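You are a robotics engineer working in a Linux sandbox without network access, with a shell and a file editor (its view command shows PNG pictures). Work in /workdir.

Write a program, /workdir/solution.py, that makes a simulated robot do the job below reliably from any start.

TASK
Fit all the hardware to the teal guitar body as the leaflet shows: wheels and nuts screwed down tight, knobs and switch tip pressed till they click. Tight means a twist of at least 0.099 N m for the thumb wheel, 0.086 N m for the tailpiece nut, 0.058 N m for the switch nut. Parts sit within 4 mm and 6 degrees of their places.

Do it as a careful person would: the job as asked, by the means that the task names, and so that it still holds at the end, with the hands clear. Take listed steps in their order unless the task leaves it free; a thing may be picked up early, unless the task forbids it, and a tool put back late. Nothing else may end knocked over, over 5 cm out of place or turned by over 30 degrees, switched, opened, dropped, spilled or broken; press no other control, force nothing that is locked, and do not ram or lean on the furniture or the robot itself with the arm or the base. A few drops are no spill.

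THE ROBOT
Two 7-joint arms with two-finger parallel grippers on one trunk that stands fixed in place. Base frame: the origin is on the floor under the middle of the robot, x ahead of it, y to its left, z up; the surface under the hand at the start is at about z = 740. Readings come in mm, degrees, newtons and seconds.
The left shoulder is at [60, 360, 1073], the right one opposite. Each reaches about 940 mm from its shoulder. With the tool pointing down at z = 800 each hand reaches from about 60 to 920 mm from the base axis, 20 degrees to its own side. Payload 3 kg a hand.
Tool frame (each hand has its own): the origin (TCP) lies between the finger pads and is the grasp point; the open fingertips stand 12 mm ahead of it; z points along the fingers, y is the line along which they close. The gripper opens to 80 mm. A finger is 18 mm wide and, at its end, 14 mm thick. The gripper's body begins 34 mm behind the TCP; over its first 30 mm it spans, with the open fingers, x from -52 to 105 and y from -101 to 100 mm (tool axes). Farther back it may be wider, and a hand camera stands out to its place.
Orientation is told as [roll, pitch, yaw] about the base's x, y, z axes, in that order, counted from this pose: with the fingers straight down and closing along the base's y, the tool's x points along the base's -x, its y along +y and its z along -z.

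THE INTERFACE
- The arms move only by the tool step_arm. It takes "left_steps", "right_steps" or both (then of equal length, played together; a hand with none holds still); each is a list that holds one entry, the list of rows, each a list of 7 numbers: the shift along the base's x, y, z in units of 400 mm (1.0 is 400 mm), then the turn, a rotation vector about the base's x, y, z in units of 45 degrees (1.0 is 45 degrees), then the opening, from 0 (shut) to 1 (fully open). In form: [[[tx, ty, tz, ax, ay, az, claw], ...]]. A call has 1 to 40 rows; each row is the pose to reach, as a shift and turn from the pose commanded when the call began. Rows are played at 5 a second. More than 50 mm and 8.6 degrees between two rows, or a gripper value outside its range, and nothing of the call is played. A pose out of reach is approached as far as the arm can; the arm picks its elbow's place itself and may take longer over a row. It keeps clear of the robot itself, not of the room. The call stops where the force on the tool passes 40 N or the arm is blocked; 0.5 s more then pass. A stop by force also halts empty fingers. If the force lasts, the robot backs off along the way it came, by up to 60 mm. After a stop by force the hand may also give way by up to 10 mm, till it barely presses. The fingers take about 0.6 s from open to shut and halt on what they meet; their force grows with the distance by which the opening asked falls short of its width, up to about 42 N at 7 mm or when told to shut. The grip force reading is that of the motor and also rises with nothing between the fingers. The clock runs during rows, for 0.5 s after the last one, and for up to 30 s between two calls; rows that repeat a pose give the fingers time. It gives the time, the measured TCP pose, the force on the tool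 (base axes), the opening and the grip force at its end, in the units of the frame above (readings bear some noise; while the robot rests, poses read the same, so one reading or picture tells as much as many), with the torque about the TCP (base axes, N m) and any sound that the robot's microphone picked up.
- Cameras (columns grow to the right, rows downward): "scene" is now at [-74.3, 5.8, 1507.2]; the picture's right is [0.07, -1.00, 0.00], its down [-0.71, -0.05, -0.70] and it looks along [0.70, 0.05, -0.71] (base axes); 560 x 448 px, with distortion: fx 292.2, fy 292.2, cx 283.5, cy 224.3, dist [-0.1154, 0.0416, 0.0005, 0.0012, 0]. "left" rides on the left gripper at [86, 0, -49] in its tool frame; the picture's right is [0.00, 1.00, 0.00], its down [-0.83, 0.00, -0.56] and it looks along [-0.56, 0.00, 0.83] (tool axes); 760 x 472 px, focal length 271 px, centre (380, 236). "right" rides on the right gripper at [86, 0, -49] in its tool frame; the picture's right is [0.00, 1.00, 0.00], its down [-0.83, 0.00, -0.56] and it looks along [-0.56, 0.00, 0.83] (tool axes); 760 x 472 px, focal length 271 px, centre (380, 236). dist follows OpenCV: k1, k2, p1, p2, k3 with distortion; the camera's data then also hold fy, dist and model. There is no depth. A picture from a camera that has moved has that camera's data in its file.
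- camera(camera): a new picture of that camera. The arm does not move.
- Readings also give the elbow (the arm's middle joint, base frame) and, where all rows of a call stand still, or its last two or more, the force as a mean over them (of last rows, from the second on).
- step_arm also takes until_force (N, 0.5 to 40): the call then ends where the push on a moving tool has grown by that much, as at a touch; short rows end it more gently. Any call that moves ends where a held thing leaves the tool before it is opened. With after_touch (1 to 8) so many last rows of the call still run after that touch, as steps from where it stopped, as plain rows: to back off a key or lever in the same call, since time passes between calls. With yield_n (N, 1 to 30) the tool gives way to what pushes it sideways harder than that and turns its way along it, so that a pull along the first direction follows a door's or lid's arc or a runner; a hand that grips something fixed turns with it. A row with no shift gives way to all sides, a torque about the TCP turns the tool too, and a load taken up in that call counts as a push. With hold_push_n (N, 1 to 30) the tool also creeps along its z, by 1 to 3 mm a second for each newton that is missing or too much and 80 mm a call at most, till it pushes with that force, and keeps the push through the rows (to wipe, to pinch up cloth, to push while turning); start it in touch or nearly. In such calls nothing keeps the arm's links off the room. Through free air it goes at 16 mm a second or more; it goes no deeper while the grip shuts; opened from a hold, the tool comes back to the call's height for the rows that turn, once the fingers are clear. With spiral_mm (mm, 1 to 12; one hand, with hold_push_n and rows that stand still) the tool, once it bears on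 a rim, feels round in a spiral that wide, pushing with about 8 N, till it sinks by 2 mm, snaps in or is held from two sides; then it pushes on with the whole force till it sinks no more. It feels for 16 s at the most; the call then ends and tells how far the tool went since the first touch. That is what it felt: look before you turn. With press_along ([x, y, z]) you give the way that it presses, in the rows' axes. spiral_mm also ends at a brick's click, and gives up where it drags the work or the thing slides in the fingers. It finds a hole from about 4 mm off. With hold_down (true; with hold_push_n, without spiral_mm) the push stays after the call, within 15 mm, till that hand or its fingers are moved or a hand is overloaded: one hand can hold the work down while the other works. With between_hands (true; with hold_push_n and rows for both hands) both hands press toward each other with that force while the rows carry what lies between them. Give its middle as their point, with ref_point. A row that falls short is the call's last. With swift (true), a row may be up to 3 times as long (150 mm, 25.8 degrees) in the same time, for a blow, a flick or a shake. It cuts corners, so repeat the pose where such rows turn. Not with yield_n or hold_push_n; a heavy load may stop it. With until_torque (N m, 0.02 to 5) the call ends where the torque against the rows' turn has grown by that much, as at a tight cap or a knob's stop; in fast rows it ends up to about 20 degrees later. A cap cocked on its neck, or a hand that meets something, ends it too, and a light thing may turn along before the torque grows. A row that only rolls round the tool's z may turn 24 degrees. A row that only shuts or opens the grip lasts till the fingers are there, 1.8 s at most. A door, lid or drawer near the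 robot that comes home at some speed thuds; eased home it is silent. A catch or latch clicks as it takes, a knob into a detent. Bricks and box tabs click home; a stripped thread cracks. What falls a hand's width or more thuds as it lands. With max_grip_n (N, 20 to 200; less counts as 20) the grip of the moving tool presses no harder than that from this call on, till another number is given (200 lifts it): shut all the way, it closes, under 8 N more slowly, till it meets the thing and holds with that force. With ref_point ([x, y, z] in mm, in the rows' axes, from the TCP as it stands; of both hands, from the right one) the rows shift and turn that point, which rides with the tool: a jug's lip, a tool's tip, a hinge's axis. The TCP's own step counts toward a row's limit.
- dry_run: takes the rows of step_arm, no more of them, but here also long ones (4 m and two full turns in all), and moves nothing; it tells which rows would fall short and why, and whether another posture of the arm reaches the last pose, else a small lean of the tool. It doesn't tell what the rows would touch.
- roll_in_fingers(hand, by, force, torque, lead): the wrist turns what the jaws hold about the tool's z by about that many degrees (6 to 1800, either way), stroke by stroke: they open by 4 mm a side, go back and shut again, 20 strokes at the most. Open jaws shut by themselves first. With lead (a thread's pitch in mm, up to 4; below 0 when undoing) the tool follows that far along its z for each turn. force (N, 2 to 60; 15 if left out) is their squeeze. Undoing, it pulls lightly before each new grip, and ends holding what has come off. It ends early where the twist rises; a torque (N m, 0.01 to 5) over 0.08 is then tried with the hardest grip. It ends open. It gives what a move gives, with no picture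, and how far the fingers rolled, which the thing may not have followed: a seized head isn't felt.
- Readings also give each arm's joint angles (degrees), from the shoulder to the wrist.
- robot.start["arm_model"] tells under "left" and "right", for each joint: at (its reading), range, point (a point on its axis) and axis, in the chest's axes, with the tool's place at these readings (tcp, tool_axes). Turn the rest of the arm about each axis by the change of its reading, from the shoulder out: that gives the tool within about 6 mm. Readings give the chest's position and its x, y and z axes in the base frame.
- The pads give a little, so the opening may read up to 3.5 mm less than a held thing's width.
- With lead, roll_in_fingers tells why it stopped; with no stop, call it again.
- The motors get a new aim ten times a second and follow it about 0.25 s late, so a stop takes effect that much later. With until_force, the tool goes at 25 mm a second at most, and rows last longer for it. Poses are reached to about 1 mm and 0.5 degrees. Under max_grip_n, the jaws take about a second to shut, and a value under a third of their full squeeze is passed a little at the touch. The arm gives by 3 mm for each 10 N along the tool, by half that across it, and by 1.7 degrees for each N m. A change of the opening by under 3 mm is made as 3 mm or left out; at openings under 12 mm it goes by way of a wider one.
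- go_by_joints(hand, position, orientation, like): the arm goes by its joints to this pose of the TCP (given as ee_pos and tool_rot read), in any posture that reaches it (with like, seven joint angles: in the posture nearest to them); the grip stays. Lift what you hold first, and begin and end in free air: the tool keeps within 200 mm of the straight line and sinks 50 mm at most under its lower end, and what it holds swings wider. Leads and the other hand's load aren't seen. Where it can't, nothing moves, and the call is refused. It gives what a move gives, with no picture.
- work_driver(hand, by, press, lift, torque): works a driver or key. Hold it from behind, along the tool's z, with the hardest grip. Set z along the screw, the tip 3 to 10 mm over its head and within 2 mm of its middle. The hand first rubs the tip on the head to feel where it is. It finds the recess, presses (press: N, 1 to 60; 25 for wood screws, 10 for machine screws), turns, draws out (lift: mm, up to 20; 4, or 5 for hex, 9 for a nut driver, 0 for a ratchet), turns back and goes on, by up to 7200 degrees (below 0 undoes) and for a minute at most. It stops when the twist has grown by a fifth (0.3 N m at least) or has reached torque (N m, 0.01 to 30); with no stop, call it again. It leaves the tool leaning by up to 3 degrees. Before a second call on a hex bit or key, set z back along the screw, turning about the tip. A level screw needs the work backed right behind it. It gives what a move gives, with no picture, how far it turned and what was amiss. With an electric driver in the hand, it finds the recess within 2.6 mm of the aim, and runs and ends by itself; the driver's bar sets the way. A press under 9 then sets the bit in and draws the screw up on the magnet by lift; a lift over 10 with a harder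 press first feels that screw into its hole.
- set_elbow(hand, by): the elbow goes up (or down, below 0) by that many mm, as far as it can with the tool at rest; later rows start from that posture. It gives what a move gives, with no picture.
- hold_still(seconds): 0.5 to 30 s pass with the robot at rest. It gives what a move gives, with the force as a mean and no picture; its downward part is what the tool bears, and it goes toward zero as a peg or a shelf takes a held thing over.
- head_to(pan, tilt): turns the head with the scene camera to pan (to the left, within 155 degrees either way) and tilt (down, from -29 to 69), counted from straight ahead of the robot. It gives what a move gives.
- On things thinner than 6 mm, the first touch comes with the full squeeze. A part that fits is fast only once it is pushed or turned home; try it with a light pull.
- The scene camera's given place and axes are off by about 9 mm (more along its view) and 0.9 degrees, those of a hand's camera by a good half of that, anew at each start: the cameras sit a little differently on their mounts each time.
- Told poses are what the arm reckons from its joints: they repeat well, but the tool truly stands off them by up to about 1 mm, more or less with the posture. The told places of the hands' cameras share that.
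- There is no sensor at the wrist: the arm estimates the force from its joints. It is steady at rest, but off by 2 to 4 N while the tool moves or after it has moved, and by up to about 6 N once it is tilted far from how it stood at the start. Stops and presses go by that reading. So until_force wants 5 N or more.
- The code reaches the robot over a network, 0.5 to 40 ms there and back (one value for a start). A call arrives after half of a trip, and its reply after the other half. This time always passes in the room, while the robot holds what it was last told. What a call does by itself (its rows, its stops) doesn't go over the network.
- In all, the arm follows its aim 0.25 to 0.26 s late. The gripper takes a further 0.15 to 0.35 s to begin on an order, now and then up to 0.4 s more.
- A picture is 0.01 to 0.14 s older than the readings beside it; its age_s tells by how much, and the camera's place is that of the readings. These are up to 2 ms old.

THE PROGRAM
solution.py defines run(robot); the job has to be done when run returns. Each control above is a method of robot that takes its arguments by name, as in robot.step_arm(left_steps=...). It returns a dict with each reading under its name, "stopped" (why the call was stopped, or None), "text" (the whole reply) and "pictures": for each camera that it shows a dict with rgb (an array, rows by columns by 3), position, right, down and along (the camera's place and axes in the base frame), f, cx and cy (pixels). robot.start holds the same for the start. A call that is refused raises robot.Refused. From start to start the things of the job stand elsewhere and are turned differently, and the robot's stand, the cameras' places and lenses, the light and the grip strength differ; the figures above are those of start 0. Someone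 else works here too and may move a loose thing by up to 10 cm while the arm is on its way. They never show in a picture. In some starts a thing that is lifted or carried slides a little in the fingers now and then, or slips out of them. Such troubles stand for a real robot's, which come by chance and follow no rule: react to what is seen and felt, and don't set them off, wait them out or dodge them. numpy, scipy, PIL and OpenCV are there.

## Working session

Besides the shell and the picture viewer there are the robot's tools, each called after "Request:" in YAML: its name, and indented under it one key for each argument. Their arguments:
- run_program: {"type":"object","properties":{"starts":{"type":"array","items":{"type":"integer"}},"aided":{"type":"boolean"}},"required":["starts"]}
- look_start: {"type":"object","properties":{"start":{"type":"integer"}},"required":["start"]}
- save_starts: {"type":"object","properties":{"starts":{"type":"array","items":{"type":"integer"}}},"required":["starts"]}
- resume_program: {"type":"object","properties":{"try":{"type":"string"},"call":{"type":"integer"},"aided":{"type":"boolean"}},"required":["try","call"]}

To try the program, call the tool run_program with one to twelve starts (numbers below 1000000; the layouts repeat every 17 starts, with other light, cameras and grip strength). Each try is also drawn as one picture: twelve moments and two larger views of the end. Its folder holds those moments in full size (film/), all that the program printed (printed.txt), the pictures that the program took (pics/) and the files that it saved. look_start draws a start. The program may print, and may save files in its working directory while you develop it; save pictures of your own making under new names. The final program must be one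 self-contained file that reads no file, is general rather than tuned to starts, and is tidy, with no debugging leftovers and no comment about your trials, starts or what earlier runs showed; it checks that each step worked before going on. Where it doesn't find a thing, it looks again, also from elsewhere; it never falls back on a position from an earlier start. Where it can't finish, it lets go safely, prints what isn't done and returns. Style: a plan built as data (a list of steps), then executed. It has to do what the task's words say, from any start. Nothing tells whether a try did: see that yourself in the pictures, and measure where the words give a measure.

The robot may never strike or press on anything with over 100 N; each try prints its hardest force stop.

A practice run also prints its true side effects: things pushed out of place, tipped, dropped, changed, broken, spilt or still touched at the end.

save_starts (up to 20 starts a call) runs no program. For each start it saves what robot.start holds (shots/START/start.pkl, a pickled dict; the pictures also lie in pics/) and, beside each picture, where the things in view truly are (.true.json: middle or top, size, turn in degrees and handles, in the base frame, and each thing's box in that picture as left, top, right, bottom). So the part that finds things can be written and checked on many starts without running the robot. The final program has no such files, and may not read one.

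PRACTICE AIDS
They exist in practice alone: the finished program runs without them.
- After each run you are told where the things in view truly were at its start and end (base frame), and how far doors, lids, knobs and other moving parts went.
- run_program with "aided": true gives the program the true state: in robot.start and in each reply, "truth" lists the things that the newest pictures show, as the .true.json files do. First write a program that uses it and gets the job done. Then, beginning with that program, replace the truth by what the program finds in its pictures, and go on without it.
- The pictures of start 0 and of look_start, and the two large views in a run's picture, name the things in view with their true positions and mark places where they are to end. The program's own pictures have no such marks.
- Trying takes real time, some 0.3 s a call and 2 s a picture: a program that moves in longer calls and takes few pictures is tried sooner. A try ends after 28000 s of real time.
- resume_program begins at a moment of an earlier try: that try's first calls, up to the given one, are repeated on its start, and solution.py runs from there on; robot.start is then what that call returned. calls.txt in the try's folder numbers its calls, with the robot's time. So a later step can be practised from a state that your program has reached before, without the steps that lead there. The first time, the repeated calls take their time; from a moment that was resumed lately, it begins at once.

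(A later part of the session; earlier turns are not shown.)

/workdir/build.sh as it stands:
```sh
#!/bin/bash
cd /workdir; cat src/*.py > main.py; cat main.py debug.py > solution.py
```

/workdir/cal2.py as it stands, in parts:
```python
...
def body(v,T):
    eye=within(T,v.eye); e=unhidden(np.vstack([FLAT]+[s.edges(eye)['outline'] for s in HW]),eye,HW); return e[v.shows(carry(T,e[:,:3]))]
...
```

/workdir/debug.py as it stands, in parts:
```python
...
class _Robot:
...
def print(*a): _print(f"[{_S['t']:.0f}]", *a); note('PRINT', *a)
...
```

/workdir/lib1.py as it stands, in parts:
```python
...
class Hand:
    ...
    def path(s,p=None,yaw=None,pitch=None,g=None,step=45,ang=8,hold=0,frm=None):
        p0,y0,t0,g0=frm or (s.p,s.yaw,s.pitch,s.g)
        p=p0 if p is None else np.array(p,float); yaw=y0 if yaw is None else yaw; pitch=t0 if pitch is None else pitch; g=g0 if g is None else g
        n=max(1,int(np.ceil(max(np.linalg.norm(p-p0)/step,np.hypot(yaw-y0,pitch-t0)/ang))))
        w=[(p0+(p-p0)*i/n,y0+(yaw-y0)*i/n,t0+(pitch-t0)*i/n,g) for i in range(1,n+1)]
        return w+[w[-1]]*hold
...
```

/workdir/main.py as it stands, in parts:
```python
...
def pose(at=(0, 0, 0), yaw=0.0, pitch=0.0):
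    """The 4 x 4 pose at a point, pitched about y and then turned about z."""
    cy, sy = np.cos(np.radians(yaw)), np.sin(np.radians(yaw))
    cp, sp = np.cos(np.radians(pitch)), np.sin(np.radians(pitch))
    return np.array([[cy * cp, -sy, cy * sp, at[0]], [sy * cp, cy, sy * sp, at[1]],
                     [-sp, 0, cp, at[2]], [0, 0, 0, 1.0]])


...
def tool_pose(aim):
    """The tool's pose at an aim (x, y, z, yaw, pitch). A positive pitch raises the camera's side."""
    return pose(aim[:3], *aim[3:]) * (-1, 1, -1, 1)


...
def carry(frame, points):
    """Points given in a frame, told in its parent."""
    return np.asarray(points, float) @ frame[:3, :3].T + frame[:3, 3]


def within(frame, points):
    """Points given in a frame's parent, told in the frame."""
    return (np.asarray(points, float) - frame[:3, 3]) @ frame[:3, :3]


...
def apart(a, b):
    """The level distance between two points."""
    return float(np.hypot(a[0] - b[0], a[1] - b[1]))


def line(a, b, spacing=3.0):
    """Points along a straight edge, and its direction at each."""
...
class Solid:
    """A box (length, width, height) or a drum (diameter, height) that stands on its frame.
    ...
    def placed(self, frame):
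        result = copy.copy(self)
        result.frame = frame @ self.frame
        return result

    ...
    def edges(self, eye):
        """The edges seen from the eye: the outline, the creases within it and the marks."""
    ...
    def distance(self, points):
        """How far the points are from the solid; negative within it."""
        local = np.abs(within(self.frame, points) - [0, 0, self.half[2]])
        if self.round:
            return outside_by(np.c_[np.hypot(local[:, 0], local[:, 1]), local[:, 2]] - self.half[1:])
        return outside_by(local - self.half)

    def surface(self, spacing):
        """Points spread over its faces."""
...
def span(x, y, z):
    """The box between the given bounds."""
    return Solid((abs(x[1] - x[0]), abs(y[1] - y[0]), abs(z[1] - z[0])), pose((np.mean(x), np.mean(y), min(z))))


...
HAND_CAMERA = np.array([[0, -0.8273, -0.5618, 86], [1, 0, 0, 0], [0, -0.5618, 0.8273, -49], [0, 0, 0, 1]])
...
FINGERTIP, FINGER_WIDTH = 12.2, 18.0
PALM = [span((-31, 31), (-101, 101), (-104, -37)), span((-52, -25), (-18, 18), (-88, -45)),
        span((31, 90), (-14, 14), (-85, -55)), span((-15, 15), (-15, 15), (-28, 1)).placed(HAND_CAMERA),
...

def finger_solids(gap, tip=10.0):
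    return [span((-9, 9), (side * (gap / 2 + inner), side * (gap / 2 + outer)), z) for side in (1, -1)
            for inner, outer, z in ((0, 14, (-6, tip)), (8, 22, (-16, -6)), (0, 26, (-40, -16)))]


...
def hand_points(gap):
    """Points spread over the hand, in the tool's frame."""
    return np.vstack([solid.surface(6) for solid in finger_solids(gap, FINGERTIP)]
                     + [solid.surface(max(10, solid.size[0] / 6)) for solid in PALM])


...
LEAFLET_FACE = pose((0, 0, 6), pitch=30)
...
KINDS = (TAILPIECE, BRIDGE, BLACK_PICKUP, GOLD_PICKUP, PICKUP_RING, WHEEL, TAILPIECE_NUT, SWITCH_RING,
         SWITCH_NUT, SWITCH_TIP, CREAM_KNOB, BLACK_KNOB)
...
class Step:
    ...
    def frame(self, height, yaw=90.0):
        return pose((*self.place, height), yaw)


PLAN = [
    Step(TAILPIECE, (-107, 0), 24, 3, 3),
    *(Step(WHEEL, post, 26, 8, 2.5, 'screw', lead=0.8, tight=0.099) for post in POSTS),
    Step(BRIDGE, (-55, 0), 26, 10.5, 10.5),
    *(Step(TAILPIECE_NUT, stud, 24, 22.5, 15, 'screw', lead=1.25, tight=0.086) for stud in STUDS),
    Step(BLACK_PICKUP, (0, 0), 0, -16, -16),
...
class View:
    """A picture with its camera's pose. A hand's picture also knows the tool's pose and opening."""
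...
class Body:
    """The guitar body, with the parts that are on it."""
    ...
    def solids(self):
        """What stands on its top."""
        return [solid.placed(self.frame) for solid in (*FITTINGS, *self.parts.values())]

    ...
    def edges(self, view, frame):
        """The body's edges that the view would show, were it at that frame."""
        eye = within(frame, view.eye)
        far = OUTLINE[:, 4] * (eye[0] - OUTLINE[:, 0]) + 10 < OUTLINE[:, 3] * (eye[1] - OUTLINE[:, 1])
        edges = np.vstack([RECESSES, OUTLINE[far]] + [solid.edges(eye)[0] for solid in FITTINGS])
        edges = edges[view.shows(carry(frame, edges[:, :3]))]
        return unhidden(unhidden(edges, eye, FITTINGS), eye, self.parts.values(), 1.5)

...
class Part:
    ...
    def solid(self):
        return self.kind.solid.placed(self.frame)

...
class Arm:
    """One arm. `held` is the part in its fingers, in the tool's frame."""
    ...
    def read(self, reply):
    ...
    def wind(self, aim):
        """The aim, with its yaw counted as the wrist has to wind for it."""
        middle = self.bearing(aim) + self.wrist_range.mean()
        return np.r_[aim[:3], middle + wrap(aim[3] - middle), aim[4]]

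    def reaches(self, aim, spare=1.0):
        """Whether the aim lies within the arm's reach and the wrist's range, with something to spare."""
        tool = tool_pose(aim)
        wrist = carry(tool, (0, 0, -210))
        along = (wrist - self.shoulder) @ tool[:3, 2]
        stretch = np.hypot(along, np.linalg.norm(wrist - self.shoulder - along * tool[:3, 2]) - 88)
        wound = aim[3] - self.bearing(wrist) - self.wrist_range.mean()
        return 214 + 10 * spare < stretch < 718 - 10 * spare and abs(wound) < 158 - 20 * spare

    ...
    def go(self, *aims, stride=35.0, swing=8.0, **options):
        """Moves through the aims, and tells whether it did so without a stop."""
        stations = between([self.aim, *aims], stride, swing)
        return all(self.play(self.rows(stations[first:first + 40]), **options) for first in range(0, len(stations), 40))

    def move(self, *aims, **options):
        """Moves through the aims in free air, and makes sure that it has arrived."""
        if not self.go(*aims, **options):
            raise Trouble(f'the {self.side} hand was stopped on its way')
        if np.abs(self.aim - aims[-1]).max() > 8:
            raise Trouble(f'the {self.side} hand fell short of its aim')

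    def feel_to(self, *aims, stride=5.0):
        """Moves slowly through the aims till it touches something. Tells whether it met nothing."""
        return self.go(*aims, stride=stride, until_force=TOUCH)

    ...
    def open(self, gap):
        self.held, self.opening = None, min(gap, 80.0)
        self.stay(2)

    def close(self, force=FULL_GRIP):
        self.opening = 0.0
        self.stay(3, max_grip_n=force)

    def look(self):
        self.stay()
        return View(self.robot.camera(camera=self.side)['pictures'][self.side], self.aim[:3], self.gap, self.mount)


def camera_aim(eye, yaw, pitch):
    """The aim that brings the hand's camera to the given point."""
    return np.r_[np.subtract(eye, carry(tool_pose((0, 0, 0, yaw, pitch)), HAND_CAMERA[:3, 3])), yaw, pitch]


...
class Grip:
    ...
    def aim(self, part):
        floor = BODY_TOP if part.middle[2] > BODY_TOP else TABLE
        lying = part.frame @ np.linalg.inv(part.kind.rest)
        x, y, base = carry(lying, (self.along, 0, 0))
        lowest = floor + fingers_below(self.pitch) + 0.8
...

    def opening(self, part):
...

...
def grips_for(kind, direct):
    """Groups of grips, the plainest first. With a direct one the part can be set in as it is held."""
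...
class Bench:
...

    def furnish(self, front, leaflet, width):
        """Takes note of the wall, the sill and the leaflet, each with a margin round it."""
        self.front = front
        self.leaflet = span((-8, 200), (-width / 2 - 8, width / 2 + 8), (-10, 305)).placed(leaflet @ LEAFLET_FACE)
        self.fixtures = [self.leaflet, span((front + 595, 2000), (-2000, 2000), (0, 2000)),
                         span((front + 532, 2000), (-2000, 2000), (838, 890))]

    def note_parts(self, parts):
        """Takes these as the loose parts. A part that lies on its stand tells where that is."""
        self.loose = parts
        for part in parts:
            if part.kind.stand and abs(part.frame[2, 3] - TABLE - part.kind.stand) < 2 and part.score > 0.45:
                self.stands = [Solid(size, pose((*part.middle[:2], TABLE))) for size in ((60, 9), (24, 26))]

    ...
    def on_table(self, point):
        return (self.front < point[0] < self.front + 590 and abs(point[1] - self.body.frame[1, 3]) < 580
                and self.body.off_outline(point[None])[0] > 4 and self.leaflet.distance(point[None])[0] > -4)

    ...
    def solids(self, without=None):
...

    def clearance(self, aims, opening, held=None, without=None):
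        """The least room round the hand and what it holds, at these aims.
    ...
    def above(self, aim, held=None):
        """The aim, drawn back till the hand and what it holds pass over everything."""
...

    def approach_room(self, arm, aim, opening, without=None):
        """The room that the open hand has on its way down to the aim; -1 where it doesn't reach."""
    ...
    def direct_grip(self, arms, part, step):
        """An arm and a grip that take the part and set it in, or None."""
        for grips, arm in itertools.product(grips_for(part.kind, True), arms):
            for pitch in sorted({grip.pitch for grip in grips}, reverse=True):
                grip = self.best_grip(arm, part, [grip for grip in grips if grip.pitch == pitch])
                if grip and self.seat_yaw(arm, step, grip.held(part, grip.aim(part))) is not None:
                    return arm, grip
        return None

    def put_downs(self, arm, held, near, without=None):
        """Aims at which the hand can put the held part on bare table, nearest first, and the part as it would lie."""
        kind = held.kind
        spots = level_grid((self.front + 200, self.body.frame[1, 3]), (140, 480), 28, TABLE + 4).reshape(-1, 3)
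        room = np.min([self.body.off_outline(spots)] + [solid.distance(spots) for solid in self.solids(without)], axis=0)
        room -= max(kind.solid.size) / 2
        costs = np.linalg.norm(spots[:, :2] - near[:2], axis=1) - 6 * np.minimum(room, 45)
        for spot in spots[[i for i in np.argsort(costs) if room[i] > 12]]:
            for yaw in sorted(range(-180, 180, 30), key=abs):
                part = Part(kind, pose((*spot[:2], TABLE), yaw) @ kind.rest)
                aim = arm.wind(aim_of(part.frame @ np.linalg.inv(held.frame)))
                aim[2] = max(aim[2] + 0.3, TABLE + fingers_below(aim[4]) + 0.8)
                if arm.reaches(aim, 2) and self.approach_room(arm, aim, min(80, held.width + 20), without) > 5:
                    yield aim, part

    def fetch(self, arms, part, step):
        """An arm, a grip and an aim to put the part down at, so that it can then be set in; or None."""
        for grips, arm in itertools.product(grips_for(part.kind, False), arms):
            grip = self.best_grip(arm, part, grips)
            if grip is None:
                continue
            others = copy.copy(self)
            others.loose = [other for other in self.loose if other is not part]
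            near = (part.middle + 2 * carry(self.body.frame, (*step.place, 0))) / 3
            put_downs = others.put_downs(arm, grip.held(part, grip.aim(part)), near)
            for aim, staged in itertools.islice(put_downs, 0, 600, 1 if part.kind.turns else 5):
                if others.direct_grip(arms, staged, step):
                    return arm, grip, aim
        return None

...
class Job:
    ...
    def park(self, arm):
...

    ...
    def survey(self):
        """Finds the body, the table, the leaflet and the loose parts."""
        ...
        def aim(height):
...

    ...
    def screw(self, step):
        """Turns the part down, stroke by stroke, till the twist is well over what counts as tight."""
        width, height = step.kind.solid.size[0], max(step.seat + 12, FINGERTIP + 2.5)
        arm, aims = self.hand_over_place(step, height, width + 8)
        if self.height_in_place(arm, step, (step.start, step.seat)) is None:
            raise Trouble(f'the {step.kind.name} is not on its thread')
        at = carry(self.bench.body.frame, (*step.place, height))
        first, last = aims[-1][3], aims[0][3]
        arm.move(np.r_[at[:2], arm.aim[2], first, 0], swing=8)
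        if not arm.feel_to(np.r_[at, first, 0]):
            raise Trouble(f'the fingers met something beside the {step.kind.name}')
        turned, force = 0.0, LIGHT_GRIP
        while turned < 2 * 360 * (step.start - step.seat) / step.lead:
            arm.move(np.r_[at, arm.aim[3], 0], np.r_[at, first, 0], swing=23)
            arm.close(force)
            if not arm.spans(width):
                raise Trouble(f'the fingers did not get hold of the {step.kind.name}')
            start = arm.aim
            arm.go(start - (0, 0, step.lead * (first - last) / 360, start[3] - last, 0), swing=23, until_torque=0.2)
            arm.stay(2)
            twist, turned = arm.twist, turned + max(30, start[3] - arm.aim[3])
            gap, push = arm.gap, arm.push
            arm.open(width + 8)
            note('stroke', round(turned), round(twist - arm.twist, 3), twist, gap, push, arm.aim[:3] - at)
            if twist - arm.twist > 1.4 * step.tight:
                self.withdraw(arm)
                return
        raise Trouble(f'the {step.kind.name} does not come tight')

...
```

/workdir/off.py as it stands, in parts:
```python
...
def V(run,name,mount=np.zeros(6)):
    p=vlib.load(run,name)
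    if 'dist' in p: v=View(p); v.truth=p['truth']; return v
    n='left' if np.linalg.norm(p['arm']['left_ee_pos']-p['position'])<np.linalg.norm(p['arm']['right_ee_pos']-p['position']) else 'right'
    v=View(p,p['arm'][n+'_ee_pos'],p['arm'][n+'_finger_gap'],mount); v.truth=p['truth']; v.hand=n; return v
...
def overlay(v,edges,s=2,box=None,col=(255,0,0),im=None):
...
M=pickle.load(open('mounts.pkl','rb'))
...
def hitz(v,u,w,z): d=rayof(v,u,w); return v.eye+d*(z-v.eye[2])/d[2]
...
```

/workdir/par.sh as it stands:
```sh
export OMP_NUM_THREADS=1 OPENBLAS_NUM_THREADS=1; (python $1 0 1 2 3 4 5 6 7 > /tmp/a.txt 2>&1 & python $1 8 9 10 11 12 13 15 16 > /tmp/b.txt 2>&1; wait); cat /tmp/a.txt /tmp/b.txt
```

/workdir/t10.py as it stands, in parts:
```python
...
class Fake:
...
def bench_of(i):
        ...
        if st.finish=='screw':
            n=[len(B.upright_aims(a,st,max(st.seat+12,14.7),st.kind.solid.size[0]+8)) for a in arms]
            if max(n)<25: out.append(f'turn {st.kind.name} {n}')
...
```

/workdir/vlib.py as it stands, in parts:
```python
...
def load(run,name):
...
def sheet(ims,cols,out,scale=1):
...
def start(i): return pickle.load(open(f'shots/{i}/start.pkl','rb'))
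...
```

View /workdir/v/s1.png

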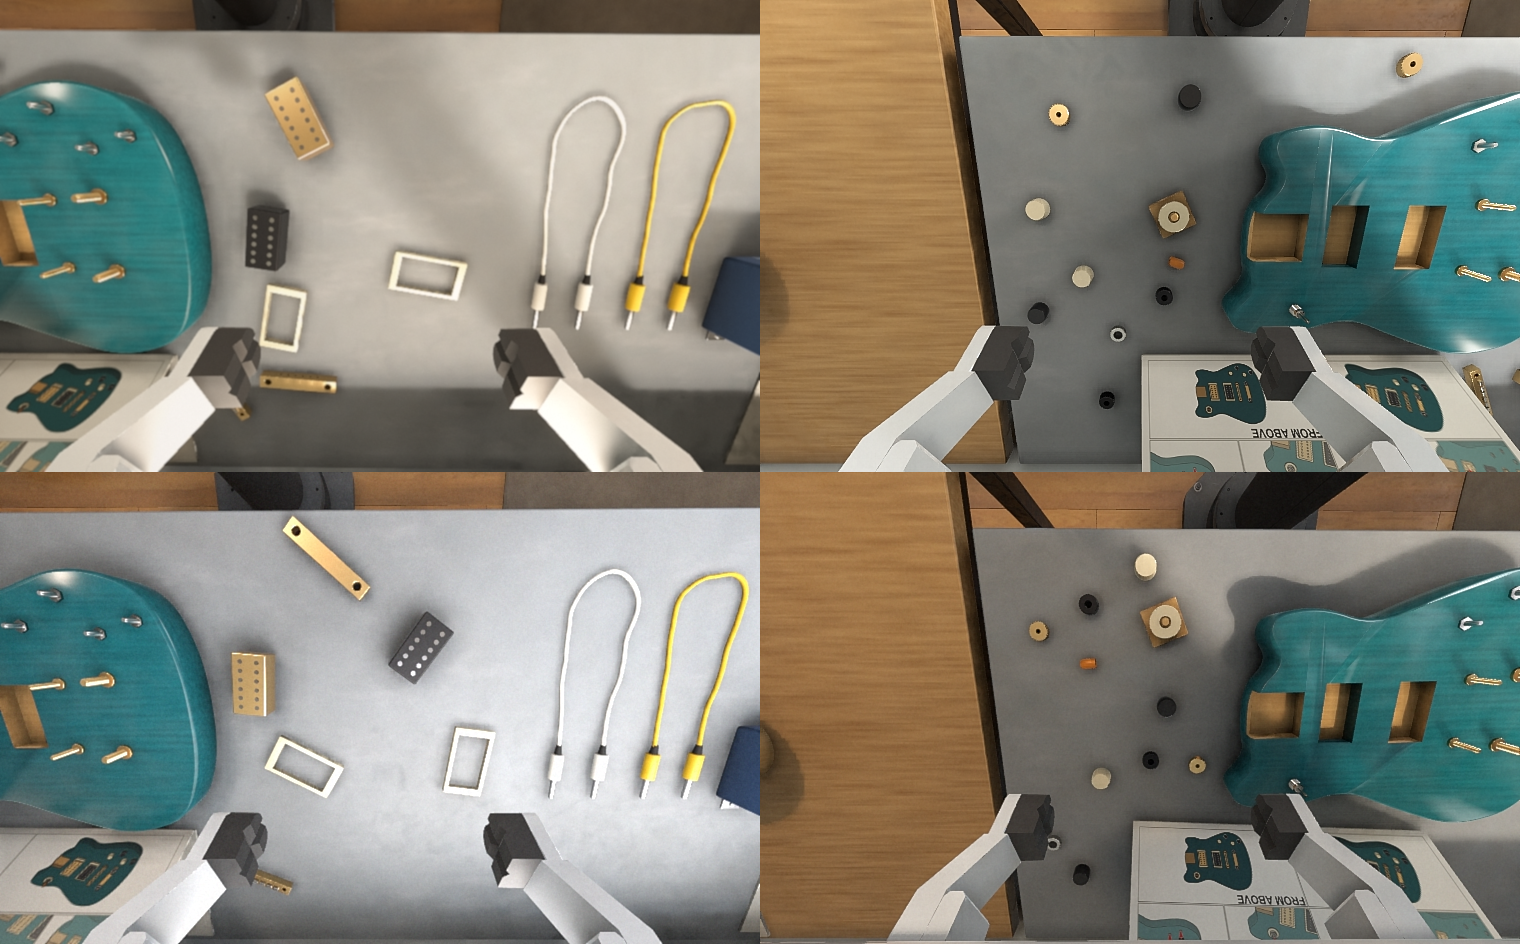

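```bash
cd /workdir; cat > t12.py <<'E'
from t10 import *
run=[d for d in glob.glob('runs/012_start*') if os.path.exists(d+'/H0.pkl')][0]; i=int(run.split('start')[1]); print(run)
NEW=[span((-31, 31), (-101, 101), (-104, -37)), span((-52, -25), (-18, 18), (-88, -45)),
        span((31, 90), (-14, 14), (-85, -55)), span((-15, 15), (-15, 15), (-28, 1)).placed(HAND_CAMERA),
        span((-26,26),(-95,95),(-160,-104)), Solid((92, 188), pose((0, 0, -292)))]
ims=[]
for k in range(3):
    v=V(os.path.basename(run),f'H{k}',M[i,'L'][0]); r=pickle.load(open(f'{run}/HR{k}.pkl','rb'))
    T=tool_pose(np.r_[r['right_ee_pos'],r['right_tool_rot'][2],0])
    e=np.vstack([s.placed(T).edges(v.eye)[0] for s in NEW]); ims.append(overlay(v,e,2,(230,0,560,472)))
vlib.sheet(ims,3,'v/s1.png',0.8)
B=survey(0)[2]; fr,L,P=pickle.load(open('v/room0.pkl','rb'))
for u in ((126,211),(198,320),(140,322),(120,211)): print(within(L,hitz(B,*u,742)))
E
python t12.py
```

```text
runs/012_start8
[  2.89 208.07   2.55]
[194.42 210.24   2.55]
[194.16 119.77   2.55]
[  2.57 201.3    2.55]
```

View /workdir/v/s1.png

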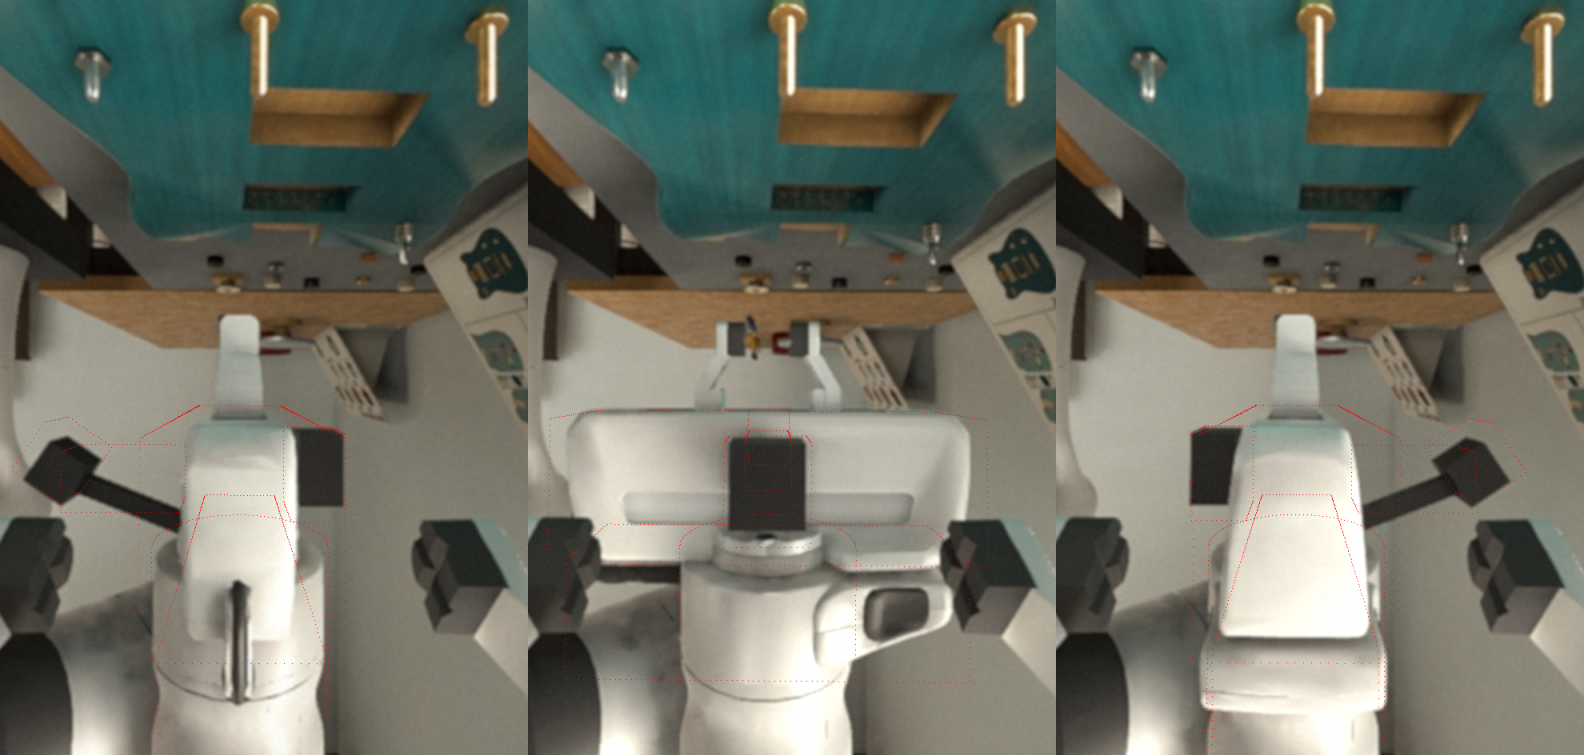

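```bash
cd /workdir; cat > ed.py <<'E'
def sub(path, old, new, count=1):
    path='/workdir/src/'+[f for f in __import__('os').listdir('/workdir/src') if f.startswith(path)][0]
    s=open(path).read(); assert old in s, (path, old); open(path,'w').write(s.replace(old,new,count))
def between(path, a, b, new):
    path='/workdir/src/'+[f for f in __import__('os').listdir('/workdir/src') if f.startswith(path)][0]
    s=open(path).read(); i=s.index(a); j=s.index(b,i) if b else len(s); open(path,'w').write(s[:i]+new+s[j:])
E
python - <<'E'
from ed import *
between('20','PALM = [','\n\ndef finger_solids','''PALM = [span((-23, 23), (-101, 101), (-95, -37)), span((-52, -23), (-18, 18), (-88, -45)),
        span((23, 85), (-8, 8), (-88, -58)), span((-12, 12), (-12, 12), (-25, 0)).placed(HAND_CAMERA),
        span((-28, 28), (-95, 95), (-160, -95)), Solid((92, 188), pose((0, 0, -292)))]
''')
sub('20','solid.surface(max(10, solid.size[0] / 6))','solid.surface(10)')
between('60','    def furnish','    def note_parts','''    def furnish(self, front, leaflet, width):
        """Takes note of the wall, the sill and the leaflet with its prop, each with a margin round it."""
        self.front, self.leaflet = front, span((0, 195), (-width / 2, width / 2), (0, 300)).placed(leaflet)
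        self.fixtures = [span((front + 595, 2000), (-2000, 2000), (0, 2000)),
                         span((front + 532, 2000), (-2000, 2000), (838, 890))]
        self.fixtures += [span((-4, depth), (-half, half), (-8, 301)).placed(leaflet @ LEAFLET_FACE)
                          for depth, half in ((12, width / 2 + 3), (180, width / 2 - 80))]

''')
sub('60','self.leaflet.distance(point[None])[0] > -4)','self.leaflet.distance(point[None])[0] > 2)')
sub('60','''        for grips, arm in itertools.product(grips_for(part.kind, True), arms):''','''        for arm, grips in itertools.product(arms, grips_for(part.kind, True)):''')
sub('60','''        for grips, arm in itertools.product(grips_for(part.kind, False), arms):''','''        for arm, grips in itertools.product(arms, grips_for(part.kind, False)):''')
sub('60','for solid in self.solids(without)], axis=0)','for solid in (self.leaflet, *self.solids(without))], axis=0)')
sub('50','''        return 214 + 10 * spare < stretch < 718 - 10 * spare and abs(wound) < 158 - 20 * spare''','''        return (214 + 10 * spare < stretch < 718 - 10 * spare and abs(wound) < 158 - 20 * spare
                and self.sign * aim[1] > -320)''')
sub('70','max(step.seat + 12, FINGERTIP + 2.5)','step.seat + FINGERTIP + 1.5')
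E
./build.sh; sed -i 's/max(st.seat+12,14.7)/st.seat+13.7/' t10.py; timeout 560 ./par.sh t10.py | grep -v leaf
```

```text
0 11 black pickup[929. 378.] l t90 p38 s0 a0 r7 [651. 437. 771.  90.  38.] 0s | FAIL switch nut [ 934.3  -290.38] | switch tip[ 594. -228.] r t0 p0 s0 a0 r7 [ 539. -207.  753.  -30.    0.] 0s
1 10 tailpiece[926. 437.] l t180 p46 s-55 a18 r7 [ 545.  476.  756. -120.   46.] 0s | thumb wheel[ 655. -215.] r t45 p20 s0 a0 r7 None 1s | tailpiece nut[ 694. -296.] r t120 p20 s0 a0 r7 None 1s | switch tip[ 641. -169.] r t180 p0 s0 a0 r7 [ 708. -149.  753.  120.    0.] 0s | FAIL cream knob [ 901. -244.]
2 11 bridge[739. 208.] l t0 p-20 s-55 a18 r7 [575. 266. 756.   0. -20.] 1s | black pickup[352. 410.] l t180 p20 s0 a0 r7 None 0s | switch tip[ 299. -328.] r t0 p30 s0 a0 r7 [ 508. -238.  756.  -60.   30.] 0s
3 11 thumb wheel[ 352. -336.] r t345 p20 s0 a0 r7 None 0s | bridge[687. 244.] l t0 p20 s0 a18 r7 [602. 261. 756.   0.  20.] 0s | black pickup[343. 373.] l t180 p20 s0 a0 r7 None 0s | FAIL switch nut [ 777.46 -346.52] | switch tip[ 635. -250.] r t180 p0 s-40 a0 r7 [ 584. -271.  753.  120.   -0.] 1s | cream knob[ 362. -401.] r t285 p20 s0 a0 r7 None 0s
4 10 tailpiece[782. 163.] l t180 p0 s0 a18 r7 [ 658.  295.  753. -150.    0.] 0s | bridge[773. 388.] l t180 p0 s20 a18 r7 [ 657.  267.  753. -150.    0.] 0s
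5 8 thumb wheel[ 279. -168.] r t120 p20 s0 a0 r7 None 0s | gold pickup[326. 305.] l t0 p20 s0 a0 r7 None 0s | FAIL switch ring [ 359. -366.] | switch tip[ 568. -302.] r t180 p0 s-40 a0 r7 [ 536. -314.  753.   90.    0.] 0s | cream knob[ 295. -384.] r t45 p20 s0 a0 r7 None 0s
6 6 tailpiece[753. 271.] l t0 p-20 s0 a-18 r7 [574. 414. 756.  -0. -20.] 0s | thumb wheel[ 328. -513.] r t240 p20 s0 a0 r7 None 0s | tailpiece nut[ 338. -311.] r t180 p20 s0 a0 r7 None 0s | black pickup[322. 393.] l t0 p20 s0 a0 r7 None 0s | switch tip[ 575. -332.] r t180 p0 s-40 a0 r7 [ 536. -314.  753.  120.    0.] 0s | cream knob[ 286. -203.] r t210 p20 s0 a0 r7 None 0s | black knob[ 345. -368.] r t330 p20 s0 a0 r7 None 0s
7 6 switch tip[ 635. -250.] r t180 p0 s0 a0 r7 [ 636. -269.  753.  120.    0.] 0s
8 11 thumb wheel[ 344. -278.] r t15 p20 s0 a0 r7 None 0s | tailpiece nut[ 368. -371.] r t75 p20 s0 a0 r7 None 0s | black pickup[319. 340.] l t90 p20 s0 a0 r7 None 0s | gold pickup[748. 284.] l t180 p-20 s0 a18 r7 [ 580.  235.  771. -150.  -20.] 0s | pickup ring[710. 172.] l t0 p0 s0 a-18 r7 [575. 226. 753.   0.   0.] 0s | switch tip[ 555. -351.] r t180 p0 s0 a0 r7 [ 481. -278.  753.  120.    0.] 0s
9 10 
10 11 tailpiece[778. 273.] l t0 p20 s0 a0 r7 None 0s | FAIL bridge [799. 171.] | FAIL tailpiece nut [ 814. -365.] | switch tip[ 602. -272.] r t180 p0 s0 a0 r7 [ 635. -268.  753.   90.    0.] 0s
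11 11 thumb wheel[ 637. -364.] r t225 p20 s0 a0 r7 None 1s | tailpiece nut[ 594. -238.] r t75 p20 s0 a0 r7 None 1s
12 10 tailpiece[841. 322.] l t180 p-20 s0 a0 r7 None 0s | bridge[828. 236.] l t0 p-20 s-20 a0 r7 [691. 250. 756.   0. -20.] 0s | switch tip[ 684. -413.] r t0 p0 s0 a0 r7 [ 635. -254.  753.  -60.    0.] 0s
13 9 tailpiece nut[ 332. -433.] r t0 p20 s0 a0 r7 None 0s | pickup ring[316. 197.] l t0 p20 s0 a0 r7 None 0s | FAIL switch ring [ 352. -345.] | switch tip[ 399. -436.] r t180 p0 s0 a0 r7 [ 508. -292.  753.  120.    0.] 0s | cream knob[ 293. -368.] r t165 p20 s0 a0 r7 None 0s | FAIL black knob [ 710. -459.]
15 6 tailpiece[861. 315.] l t0 p20 s0 a0 r7 None 0s | bridge[821. 108.] l t0 p-20 s20 a0 r7 [603. 300. 756.   0. -20.] 0s | switch tip[ 501. -394.] r t0 p0 s0 a0 r7 [ 659. -288.  753.  -60.    0.] 0s
16 7 tailpiece[352. 256.] l t180 p20 s0 a0 r7 None 0s | thumb wheel[ 360. -373.] r t165 p20 s0 a0 r7 None 0s | FAIL bridge [770. 138.] | tailpiece nut[ 308. -297.] r t45 p20 s0 a0 r7 None 0s | cream knob[ 317. -228.] r t135 p20 s0 a0 r7 None 0s | black knob[ 723. -418.] r t0 p-20 s0 a0 r7 None 0s
```

```bash
cd /workdir; cat > t13.py <<'E'
from t10 import *
for i,xy in ((10,(814,-365)),(13,(710,-459)),(10,(799,171)),(16,(770,138)),(0,(934,-290)),(1,(901,-244)),(5,(359,-366))):
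    B=bench_of(i); p=min(B.loose,key=lambda p:apart(p.middle,xy)); R=Fake(i); a=Arm(R,'left' if xy[1]>0 else 'right'); res=[]
    for G in grips_for(p.kind,False):
        for g in G:
            aim=a.wind(g.aim(p)); top=B.above(aim)
            if a.reaches(aim,0.3): 
                pts=carry(tool_pose(aim),hand_points(g.opening(p)))
                res.append((round(B.clearance([aim],g.opening(p)),1),round(B.approach_room(a,aim,g.opening(p)),1),a.reaches(aim),a.reaches(top),[round(s.distance(pts).min()) for s in B.fixtures],g))
    print(i,p.kind.name,len(res)); 
    for r in sorted(res,key=lambda r:-r[0]-0.01*r[1])[:3]: print('   ',r)
E
python t13.py
```

```text
10 tailpiece nut 156
    (np.float64(-0.3), -1, np.False_, np.False_, [43, 0, 9, 92], Grip(turn=180, pitch=46, skew=0, along=0, room=7))
    (np.float64(-0.3), -1, np.False_, np.False_, [43, 0, 9, 92], Grip(turn=180, pitch=46, skew=0, along=0, room=4))
    (np.float64(-5.4), np.float64(-5.4), np.True_, np.True_, [47, -5, 0, 64], Grip(turn=345, pitch=-20, skew=0, along=0, room=7))
13 black knob 230
    (np.float64(3.4), -1, np.False_, np.False_, [51, 3, 26, 103], Grip(turn=195, pitch=38, skew=0, along=0, room=7))
    (np.float64(3.4), -1, np.False_, np.False_, [51, 3, 26, 103], Grip(turn=195, pitch=38, skew=0, along=0, room=4))
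    (np.float64(2.3), -1, np.False_, np.True_, [54, 11, 37, 115], Grip(turn=195, pitch=46, skew=0, along=0, room=7))
10 bridge 338
    (np.float64(1.6), -1, np.False_, np.False_, [97, 34, 2, 59], Grip(turn=0, pitch=38, skew=-55, along=0, room=7))
    (np.float64(1.3), np.float64(0.8), np.True_, np.True_, [125, 62, 3, 41], Grip(turn=0, pitch=46, skew=-40, along=18, room=7))
    (np.float64(1.3), np.float64(0.8), np.True_, np.True_, [125, 62, 3, 41], Grip(turn=0, pitch=46, skew=-40, along=18, room=4))
16 bridge 302
    (np.float64(1.9), np.float64(-3.2), np.True_, np.True_, [65, 2, 2, 80], Grip(turn=180, pitch=0, skew=-55, along=-18, room=7))
    (np.float64(1.9), np.float64(-3.2), np.True_, np.True_, [65, 2, 2, 80], Grip(turn=180, pitch=0, skew=-55, along=-18, room=4))
    (np.float64(-3.0), np.float64(-3.0), np.True_, np.True_, [9, -3, 2, 80], Grip(turn=0, pitch=0, skew=-55, along=-18, room=7))
0 switch nut 14
    (np.float64(-7.6), -1, np.False_, np.True_, [71, 12, -8, -5], Grip(turn=150, pitch=46, skew=0, along=0, room=7))
    (np.float64(-7.6), -1, np.False_, np.True_, [71, 12, -8, -5], Grip(turn=150, pitch=46, skew=0, along=0, room=4))
    (np.float64(-7.6), np.float64(-7.6), np.True_, np.True_, [76, 13, -8, 26], Grip(turn=180, pitch=46, skew=0, along=0, room=7))
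1 cream knob 36
    (np.float64(-5.7), -1, np.False_, np.True_, [98, 46, -6, 53], Grip(turn=15, pitch=-20, skew=0, along=0, room=7))
    (np.float64(-5.7), -1, np.False_, np.False_, [66, 3, -6, 53], Grip(turn=195, pitch=20, skew=0, along=0, room=7))
    (np.float64(-5.7), -1, np.False_, np.True_, [98, 46, -6, 53], Grip(turn=15, pitch=-20, skew=0, along=0, room=4))
5 switch ring 194
    (np.float64(4.8), -1, np.True_, np.False_, [427, 364, 225, 228], Grip(turn=0, pitch=0, skew=0, along=0, room=7))
    (np.float64(4.8), -1, np.True_, np.False_, [434, 371, 234, 249], Grip(turn=15, pitch=0, skew=0, along=0, room=7))
    (np.float64(4.8), -1, np.True_, np.False_, [434, 371, 237, 257], Grip(turn=30, pitch=0, skew=0, along=0, room=7))
```

```bash
cd /workdir; cat > ex7.py <<'E'

def run(robot):
    job=Job(_Robot(robot)); a=job.arms[0]
    t=[t for t in robot.start['truth'] if t['name']=='guitar body'][0]['centre']; f={459:252,559:351,516:302}[round(t[0])]
    for arm in job.arms: job.park(arm)
    for k,(eye,yaw,pitch) in enumerate((((f+330,t[1]+300,1000),0,-20),((f+380,t[1]+400,860),-20,-35),((f+430,t[1]+330,1080),-20,0))):
        a.opening=80; a.move(camera_aim(eye,yaw,pitch)); a.look()
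    a.move(np.array([f+380,420,950,0,0.])); a.close()
    for z in (900,885,870,855,840,825):
        aim=np.array([f+480,420,z,-180,60.]); a.move(np.r_[f+440,420,max(z,a.aim[2]),-180,60],aim)
        ok=a.feel_to(aim+(95,0,0,0,0)); print(z,ok,a.aim-(f,0,0,0,0)); a.go(aim)
    a.move(np.array([f+440,420,950,-180,60.]))
E
./build.sh; cat main.py debug.py ex7.py > solution.py
```

```text
(no output)
```

Request:
run_program:
  starts: [2,10,16]
  aided: true

```text
start 2: the program ran to its end; ended at 62 s after 34 calls; force stops 1, the hardest at 40 N; side effects: none; picture: runs/014_start2/film.png
truly, at the start (base frame, mm): guitar body middle [459.0, -15.0, 775.0], turned -90.0 degrees; gold pickup middle [410.0, 268.0, 755.0], turned 178.0 degrees; pickup ring middle [497.0, 422.0, 744.0], turned -26.0 degrees; black pickup middle [352.0, 410.0, 755.0], turned 42.0 degrees; pickup ring middle [635.0, 397.0, 744.0], turned -161.0 degrees; guitar bridge middle [739.0, 208.0, 747.0], turned -18.0 degrees; tailpiece middle [589.0, 280.0, 746.0], turned 129.0 degrees; switch ring middle [383.0, -282.0, 759.0], turned -66.0 degrees; thumb wheel middle [279.0, -95.0, 744.0], turned -26.0 degrees; tailpiece nut middle [519.0, -340.0, 745.0], turned -180.0 degrees; thumb wheel middle [577.0, -327.0, 744.0], turned 6.0 degrees; tailpiece nut middle [389.0, -339.0, 745.0], turned -11.0 degrees; cream knob middle [447.0, -462.0, 748.0], turned 131.0 degrees; cream knob middle [450.0, -273.0, 748.0], turned -87.0 degrees; black knob middle [470.0, -337.0, 748.0], turned 56.0 degrees; black knob middle [456.0, -391.0, 748.0], turned -22.0 degrees
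truly, at the end (base frame, mm): guitar body middle [459.0, -15.0, 775.0], turned -90.0 degrees; gold pickup middle [410.0, 268.0, 755.0], turned 178.0 degrees; pickup ring middle [497.0, 422.0, 744.0], turned -26.0 degrees; black pickup middle [352.0, 410.0, 755.0], turned 42.0 degrees; pickup ring middle [635.0, 397.0, 744.0], turned -161.0 degrees; guitar bridge middle [739.0, 208.0, 747.0], turned -18.0 degrees; tailpiece middle [589.0, 280.0, 746.0], turned 129.0 degrees; switch ring middle [383.0, -282.0, 759.0], turned -66.0 degrees; thumb wheel middle [279.0, -95.0, 744.0], turned -26.0 degrees; tailpiece nut middle [519.0, -340.0, 745.0], turned -180.0 degrees; thumb wheel middle [577.0, -327.0, 744.0], turned 6.0 degrees; tailpiece nut middle [389.0, -339.0, 745.0], turned -11.0 degrees; cream knob middle [447.0, -462.0, 748.0], turned 131.0 degrees; cream knob middle [450.0, -273.0, 748.0], turned -87.0 degrees; black knob middle [470.0, -337.0, 748.0], turned 56.0 degrees; black knob middle [456.0, -391.0, 748.0], turned -22.0 degrees
[31] 900 True [ 575.3  419.   900.  -179.9   60. ]
[37] 885 False [ 526.4  420.5  885.2 -179.9   60. ]
[42] 870 False [ 522.7  420.6  870.7 -179.9   60. ]
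[47] 855 False [ 522.6  418.8  854.8 -180.3   59.9]
[53] 840 False [ 538.   420.6  840.  -180.2   60.4]
[59] 825 False [ 559.5  419.7  825.5 -180.5   59.9]

start 10: the program crashed; ended at 17 s after 11 calls; force stops 0; side effects: none; picture: runs/014_start10/film.png
truly, at the start (base frame, mm): guitar body middle [559.0, -17.0, 775.0], turned -90.0 degrees; gold pickup middle [442.0, 300.0, 755.0], turned 116.0 degrees; pickup ring middle [681.0, 258.0, 744.0], turned -102.0 degrees; black pickup middle [569.0, 252.0, 755.0], turned 81.0 degrees; pickup ring middle [619.0, 444.0, 744.0], turned -10.0 degrees; guitar bridge middle [799.0, 171.0, 747.0], turned 119.0 degrees; tailpiece middle [778.0, 273.0, 746.0], turned 175.0 degrees; switch ring middle [541.0, -279.0, 759.0], turned -65.0 degrees; thumb wheel middle [430.0, -407.0, 744.0], turned 168.0 degrees; tailpiece nut middle [648.0, -286.0, 745.0], turned 156.0 degrees; thumb wheel middle [380.0, -32.0, 744.0], turned 85.0 degrees; tailpiece nut middle [814.0, -365.0, 745.0], turned -23.0 degrees; cream knob middle [534.0, -440.0, 748.0], turned -17.0 degrees; cream knob middle [620.0, -390.0, 748.0], turned -164.0 degrees; black knob middle [672.0, -451.0, 748.0], turned -101.0 degrees; black knob middle [413.0, -265.0, 748.0], turned 59.0 degrees
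truly, at the end (base frame, mm): guitar body middle [559.0, -17.0, 775.0], turned -90.0 degrees; gold pickup middle [442.0, 300.0, 755.0], turned 116.0 degrees; pickup ring middle [681.0, 258.0, 744.0], turned -102.0 degrees; black pickup middle [569.0, 252.0, 755.0], turned 81.0 degrees; pickup ring middle [619.0, 444.0, 744.0], turned -10.0 degrees; guitar bridge middle [799.0, 171.0, 747.0], turned 119.0 degrees; tailpiece middle [778.0, 273.0, 746.0], turned 175.0 degrees; switch ring middle [541.0, -279.0, 759.0], turned -65.0 degrees; thumb wheel middle [430.0, -407.0, 744.0], turned 168.0 degrees; tailpiece nut middle [648.0, -286.0, 745.0], turned 156.0 degrees; thumb wheel middle [380.0, -32.0, 744.0], turned 85.0 degrees; tailpiece nut middle [814.0, -365.0, 745.0], turned -23.0 degrees; cream knob middle [534.0, -440.0, 748.0], turned -17.0 degrees; cream knob middle [620.0, -390.0, 748.0], turned -164.0 degrees; black knob middle [672.0, -451.0, 748.0], turned -101.0 degrees; black knob middle [413.0, -265.0, 748.0], turned 59.0 degrees
Traceback (most recent call last):
  File "solution.py", line 1577, in run
    a.opening=80; a.move(camera_aim(eye,yaw,pitch)); a.look()
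                  ~~~~~~^^^^^^^^^^^^^^^^^^^^^^^^^^^
  File "solution.py", line 863, in move
    raise Trouble(f'the {self.side} hand fell short of its aim')
<run_path>.Trouble: the left hand fell short of its aim

start 16: the program ran to its end; ended at 60 s after 34 calls; force stops 1, the hardest at 40 N; side effects: none; picture: runs/014_start16/film.png
truly, at the start (base frame, mm): guitar body middle [516.0, -89.0, 775.0], turned -90.0 degrees; gold pickup middle [484.0, 166.0, 755.0], turned -96.0 degrees; pickup ring middle [596.0, 213.0, 744.0], turned -29.0 degrees; black pickup middle [445.0, 356.0, 755.0], turned 54.0 degrees; pickup ring middle [589.0, 425.0, 744.0], turned 82.0 degrees; guitar bridge middle [770.0, 138.0, 747.0], turned 154.0 degrees; tailpiece middle [352.0, 256.0, 746.0], turned 139.0 degrees; switch ring middle [497.0, -472.0, 759.0], turned -73.0 degrees; thumb wheel middle [360.0, -373.0, 744.0], turned 103.0 degrees; tailpiece nut middle [617.0, -505.0, 745.0], turned -80.0 degrees; thumb wheel middle [614.0, -335.0, 744.0], turned 166.0 degrees; tailpiece nut middle [308.0, -297.0, 745.0], turned -119.0 degrees; cream knob middle [333.0, -138.0, 748.0], turned 143.0 degrees; cream knob middle [317.0, -228.0, 748.0], turned 169.0 degrees; black knob middle [562.0, -475.0, 748.0], turned -69.0 degrees; black knob middle [723.0, -418.0, 748.0], turned -56.0 degrees
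truly, at the end (base frame, mm): guitar body middle [516.0, -89.0, 775.0], turned -90.0 degrees; gold pickup middle [484.0, 166.0, 755.0], turned -96.0 degrees; pickup ring middle [596.0, 213.0, 744.0], turned -29.0 degrees; black pickup middle [445.0, 356.0, 755.0], turned 54.0 degrees; pickup ring middle [589.0, 425.0, 744.0], turned 82.0 degrees; guitar bridge middle [770.0, 138.0, 747.0], turned 154.0 degrees; tailpiece middle [352.0, 256.0, 746.0], turned 139.0 degrees; switch ring middle [497.0, -472.0, 759.0], turned -73.0 degrees; thumb wheel middle [360.0, -373.0, 744.0], turned 103.0 degrees; tailpiece nut middle [617.0, -505.0, 745.0], turned -80.0 degrees; thumb wheel middle [614.0, -335.0, 744.0], turned 166.0 degrees; tailpiece nut middle [308.0, -297.0, 745.0], turned -119.0 degrees; cream knob middle [333.0, -138.0, 748.0], turned 143.0 degrees; cream knob middle [317.0, -228.0, 748.0], turned 169.0 degrees; black knob middle [562.0, -475.0, 748.0], turned -69.0 degrees; black knob middle [723.0, -418.0, 748.0], turned -56.0 degrees
[31] 900 True [ 574.7  419.9  899.6 -179.8   59.7]
[36] 885 False [ 526.4  419.2  885.2 -180.2   59.7]
[41] 870 False [ 522.7  420.3  870.2 -179.8   59.8]
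[46] 855 False [ 522.6  420.   854.8 -180.1   60. ]
[51] 840 False [ 537.9  420.6  839.6 -179.8   60. ]
[58] 825 False [ 559.9  419.8  825.  -180.6   60.1]
```

```bash
cd /workdir; cat >> off.py <<'E'
KN={k.name:k for k in KINDS}
def W(run,k,mount=None):
    d=pickle.load(open(f'runs/{run}/v{k:03d}.pkl','rb')); p=d['pic']; p['rgb']=cv2.imread(f'runs/{run}/v{k:03d}.png')[...,::-1].copy()
    v=View(p,d['aim'][:3],d['gap'],d['mount'] if mount is None else mount); v.d=d; v.truth=d['truth']
    v.held=d['held'] and Part(KN[d['held'][0]],d['held'][1]); v.body=Body(d['body'])
    for st in PLAN[:d['done']]: v.body.parts[st]=st.kind.solid.placed(st.frame(st.seat))
    return v
E
cat > t14.py <<'E'
from t10 import *
ims=[]
for i,f in ((2,252),(16,302)):
  for k in (1,3):
    v=W(f'014_start{i}',k,M[i,'L'][0])
    e=np.vstack([line((f+538,y,850),(f+538,y,885),1) for y in range(0,500,50)]+[line((f+538,0,885),(f+538,500,885),3)]+[line((f+538,200,885),(f+600,200,885),1)])
    ims.append(overlay(v,e,1))
vlib.sheet(ims,2,'v/s1.png')
E
python t14.py
```

```text
(no output)
```

View /workdir/v/s1.png

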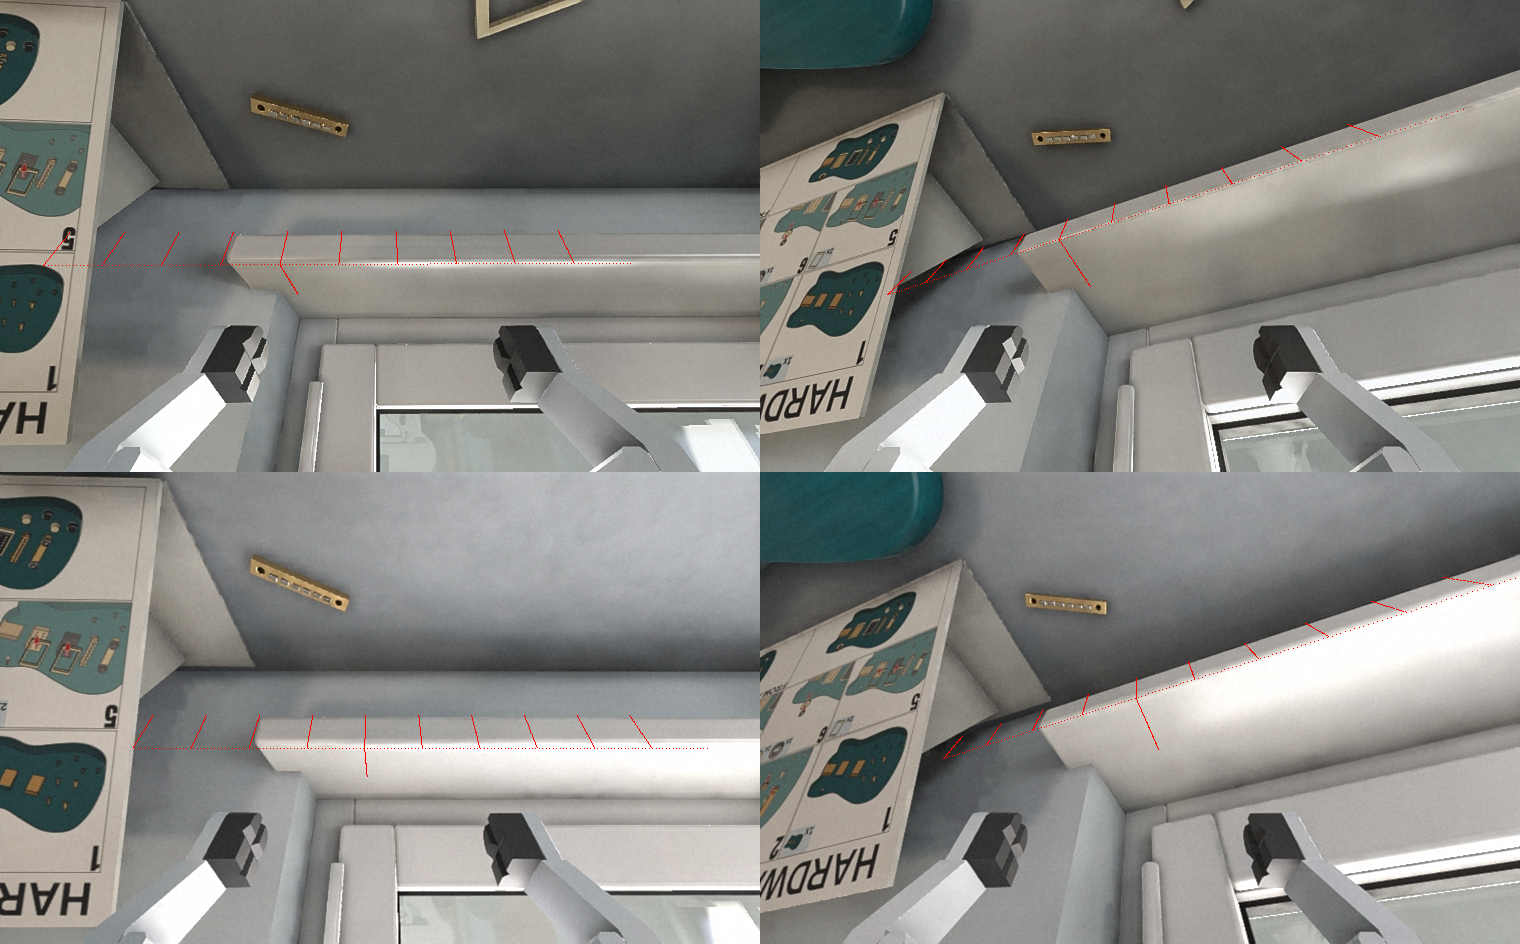

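```bash
cd /workdir; cat > ex7.py <<'E'

def run(robot):
    import pickle
    job=Job(_Robot(robot)); L,R=job.arms
    for arm in job.arms: job.park(arm)
    L.opening=24; L.move(np.array([430,100,900,0,0.]))
    for k,y in enumerate((0,-90,-180)):
        L.move(np.array([430,100,900,y,0.]),swing=8); R.move(camera_aim([430,-150,950],90,-55)); R.look(); pickle.dump(L.aim,open(f'H{k}.pkl','wb'))
E
cat main.py debug.py ex7.py > solution.py
```

```text
(no output)
```

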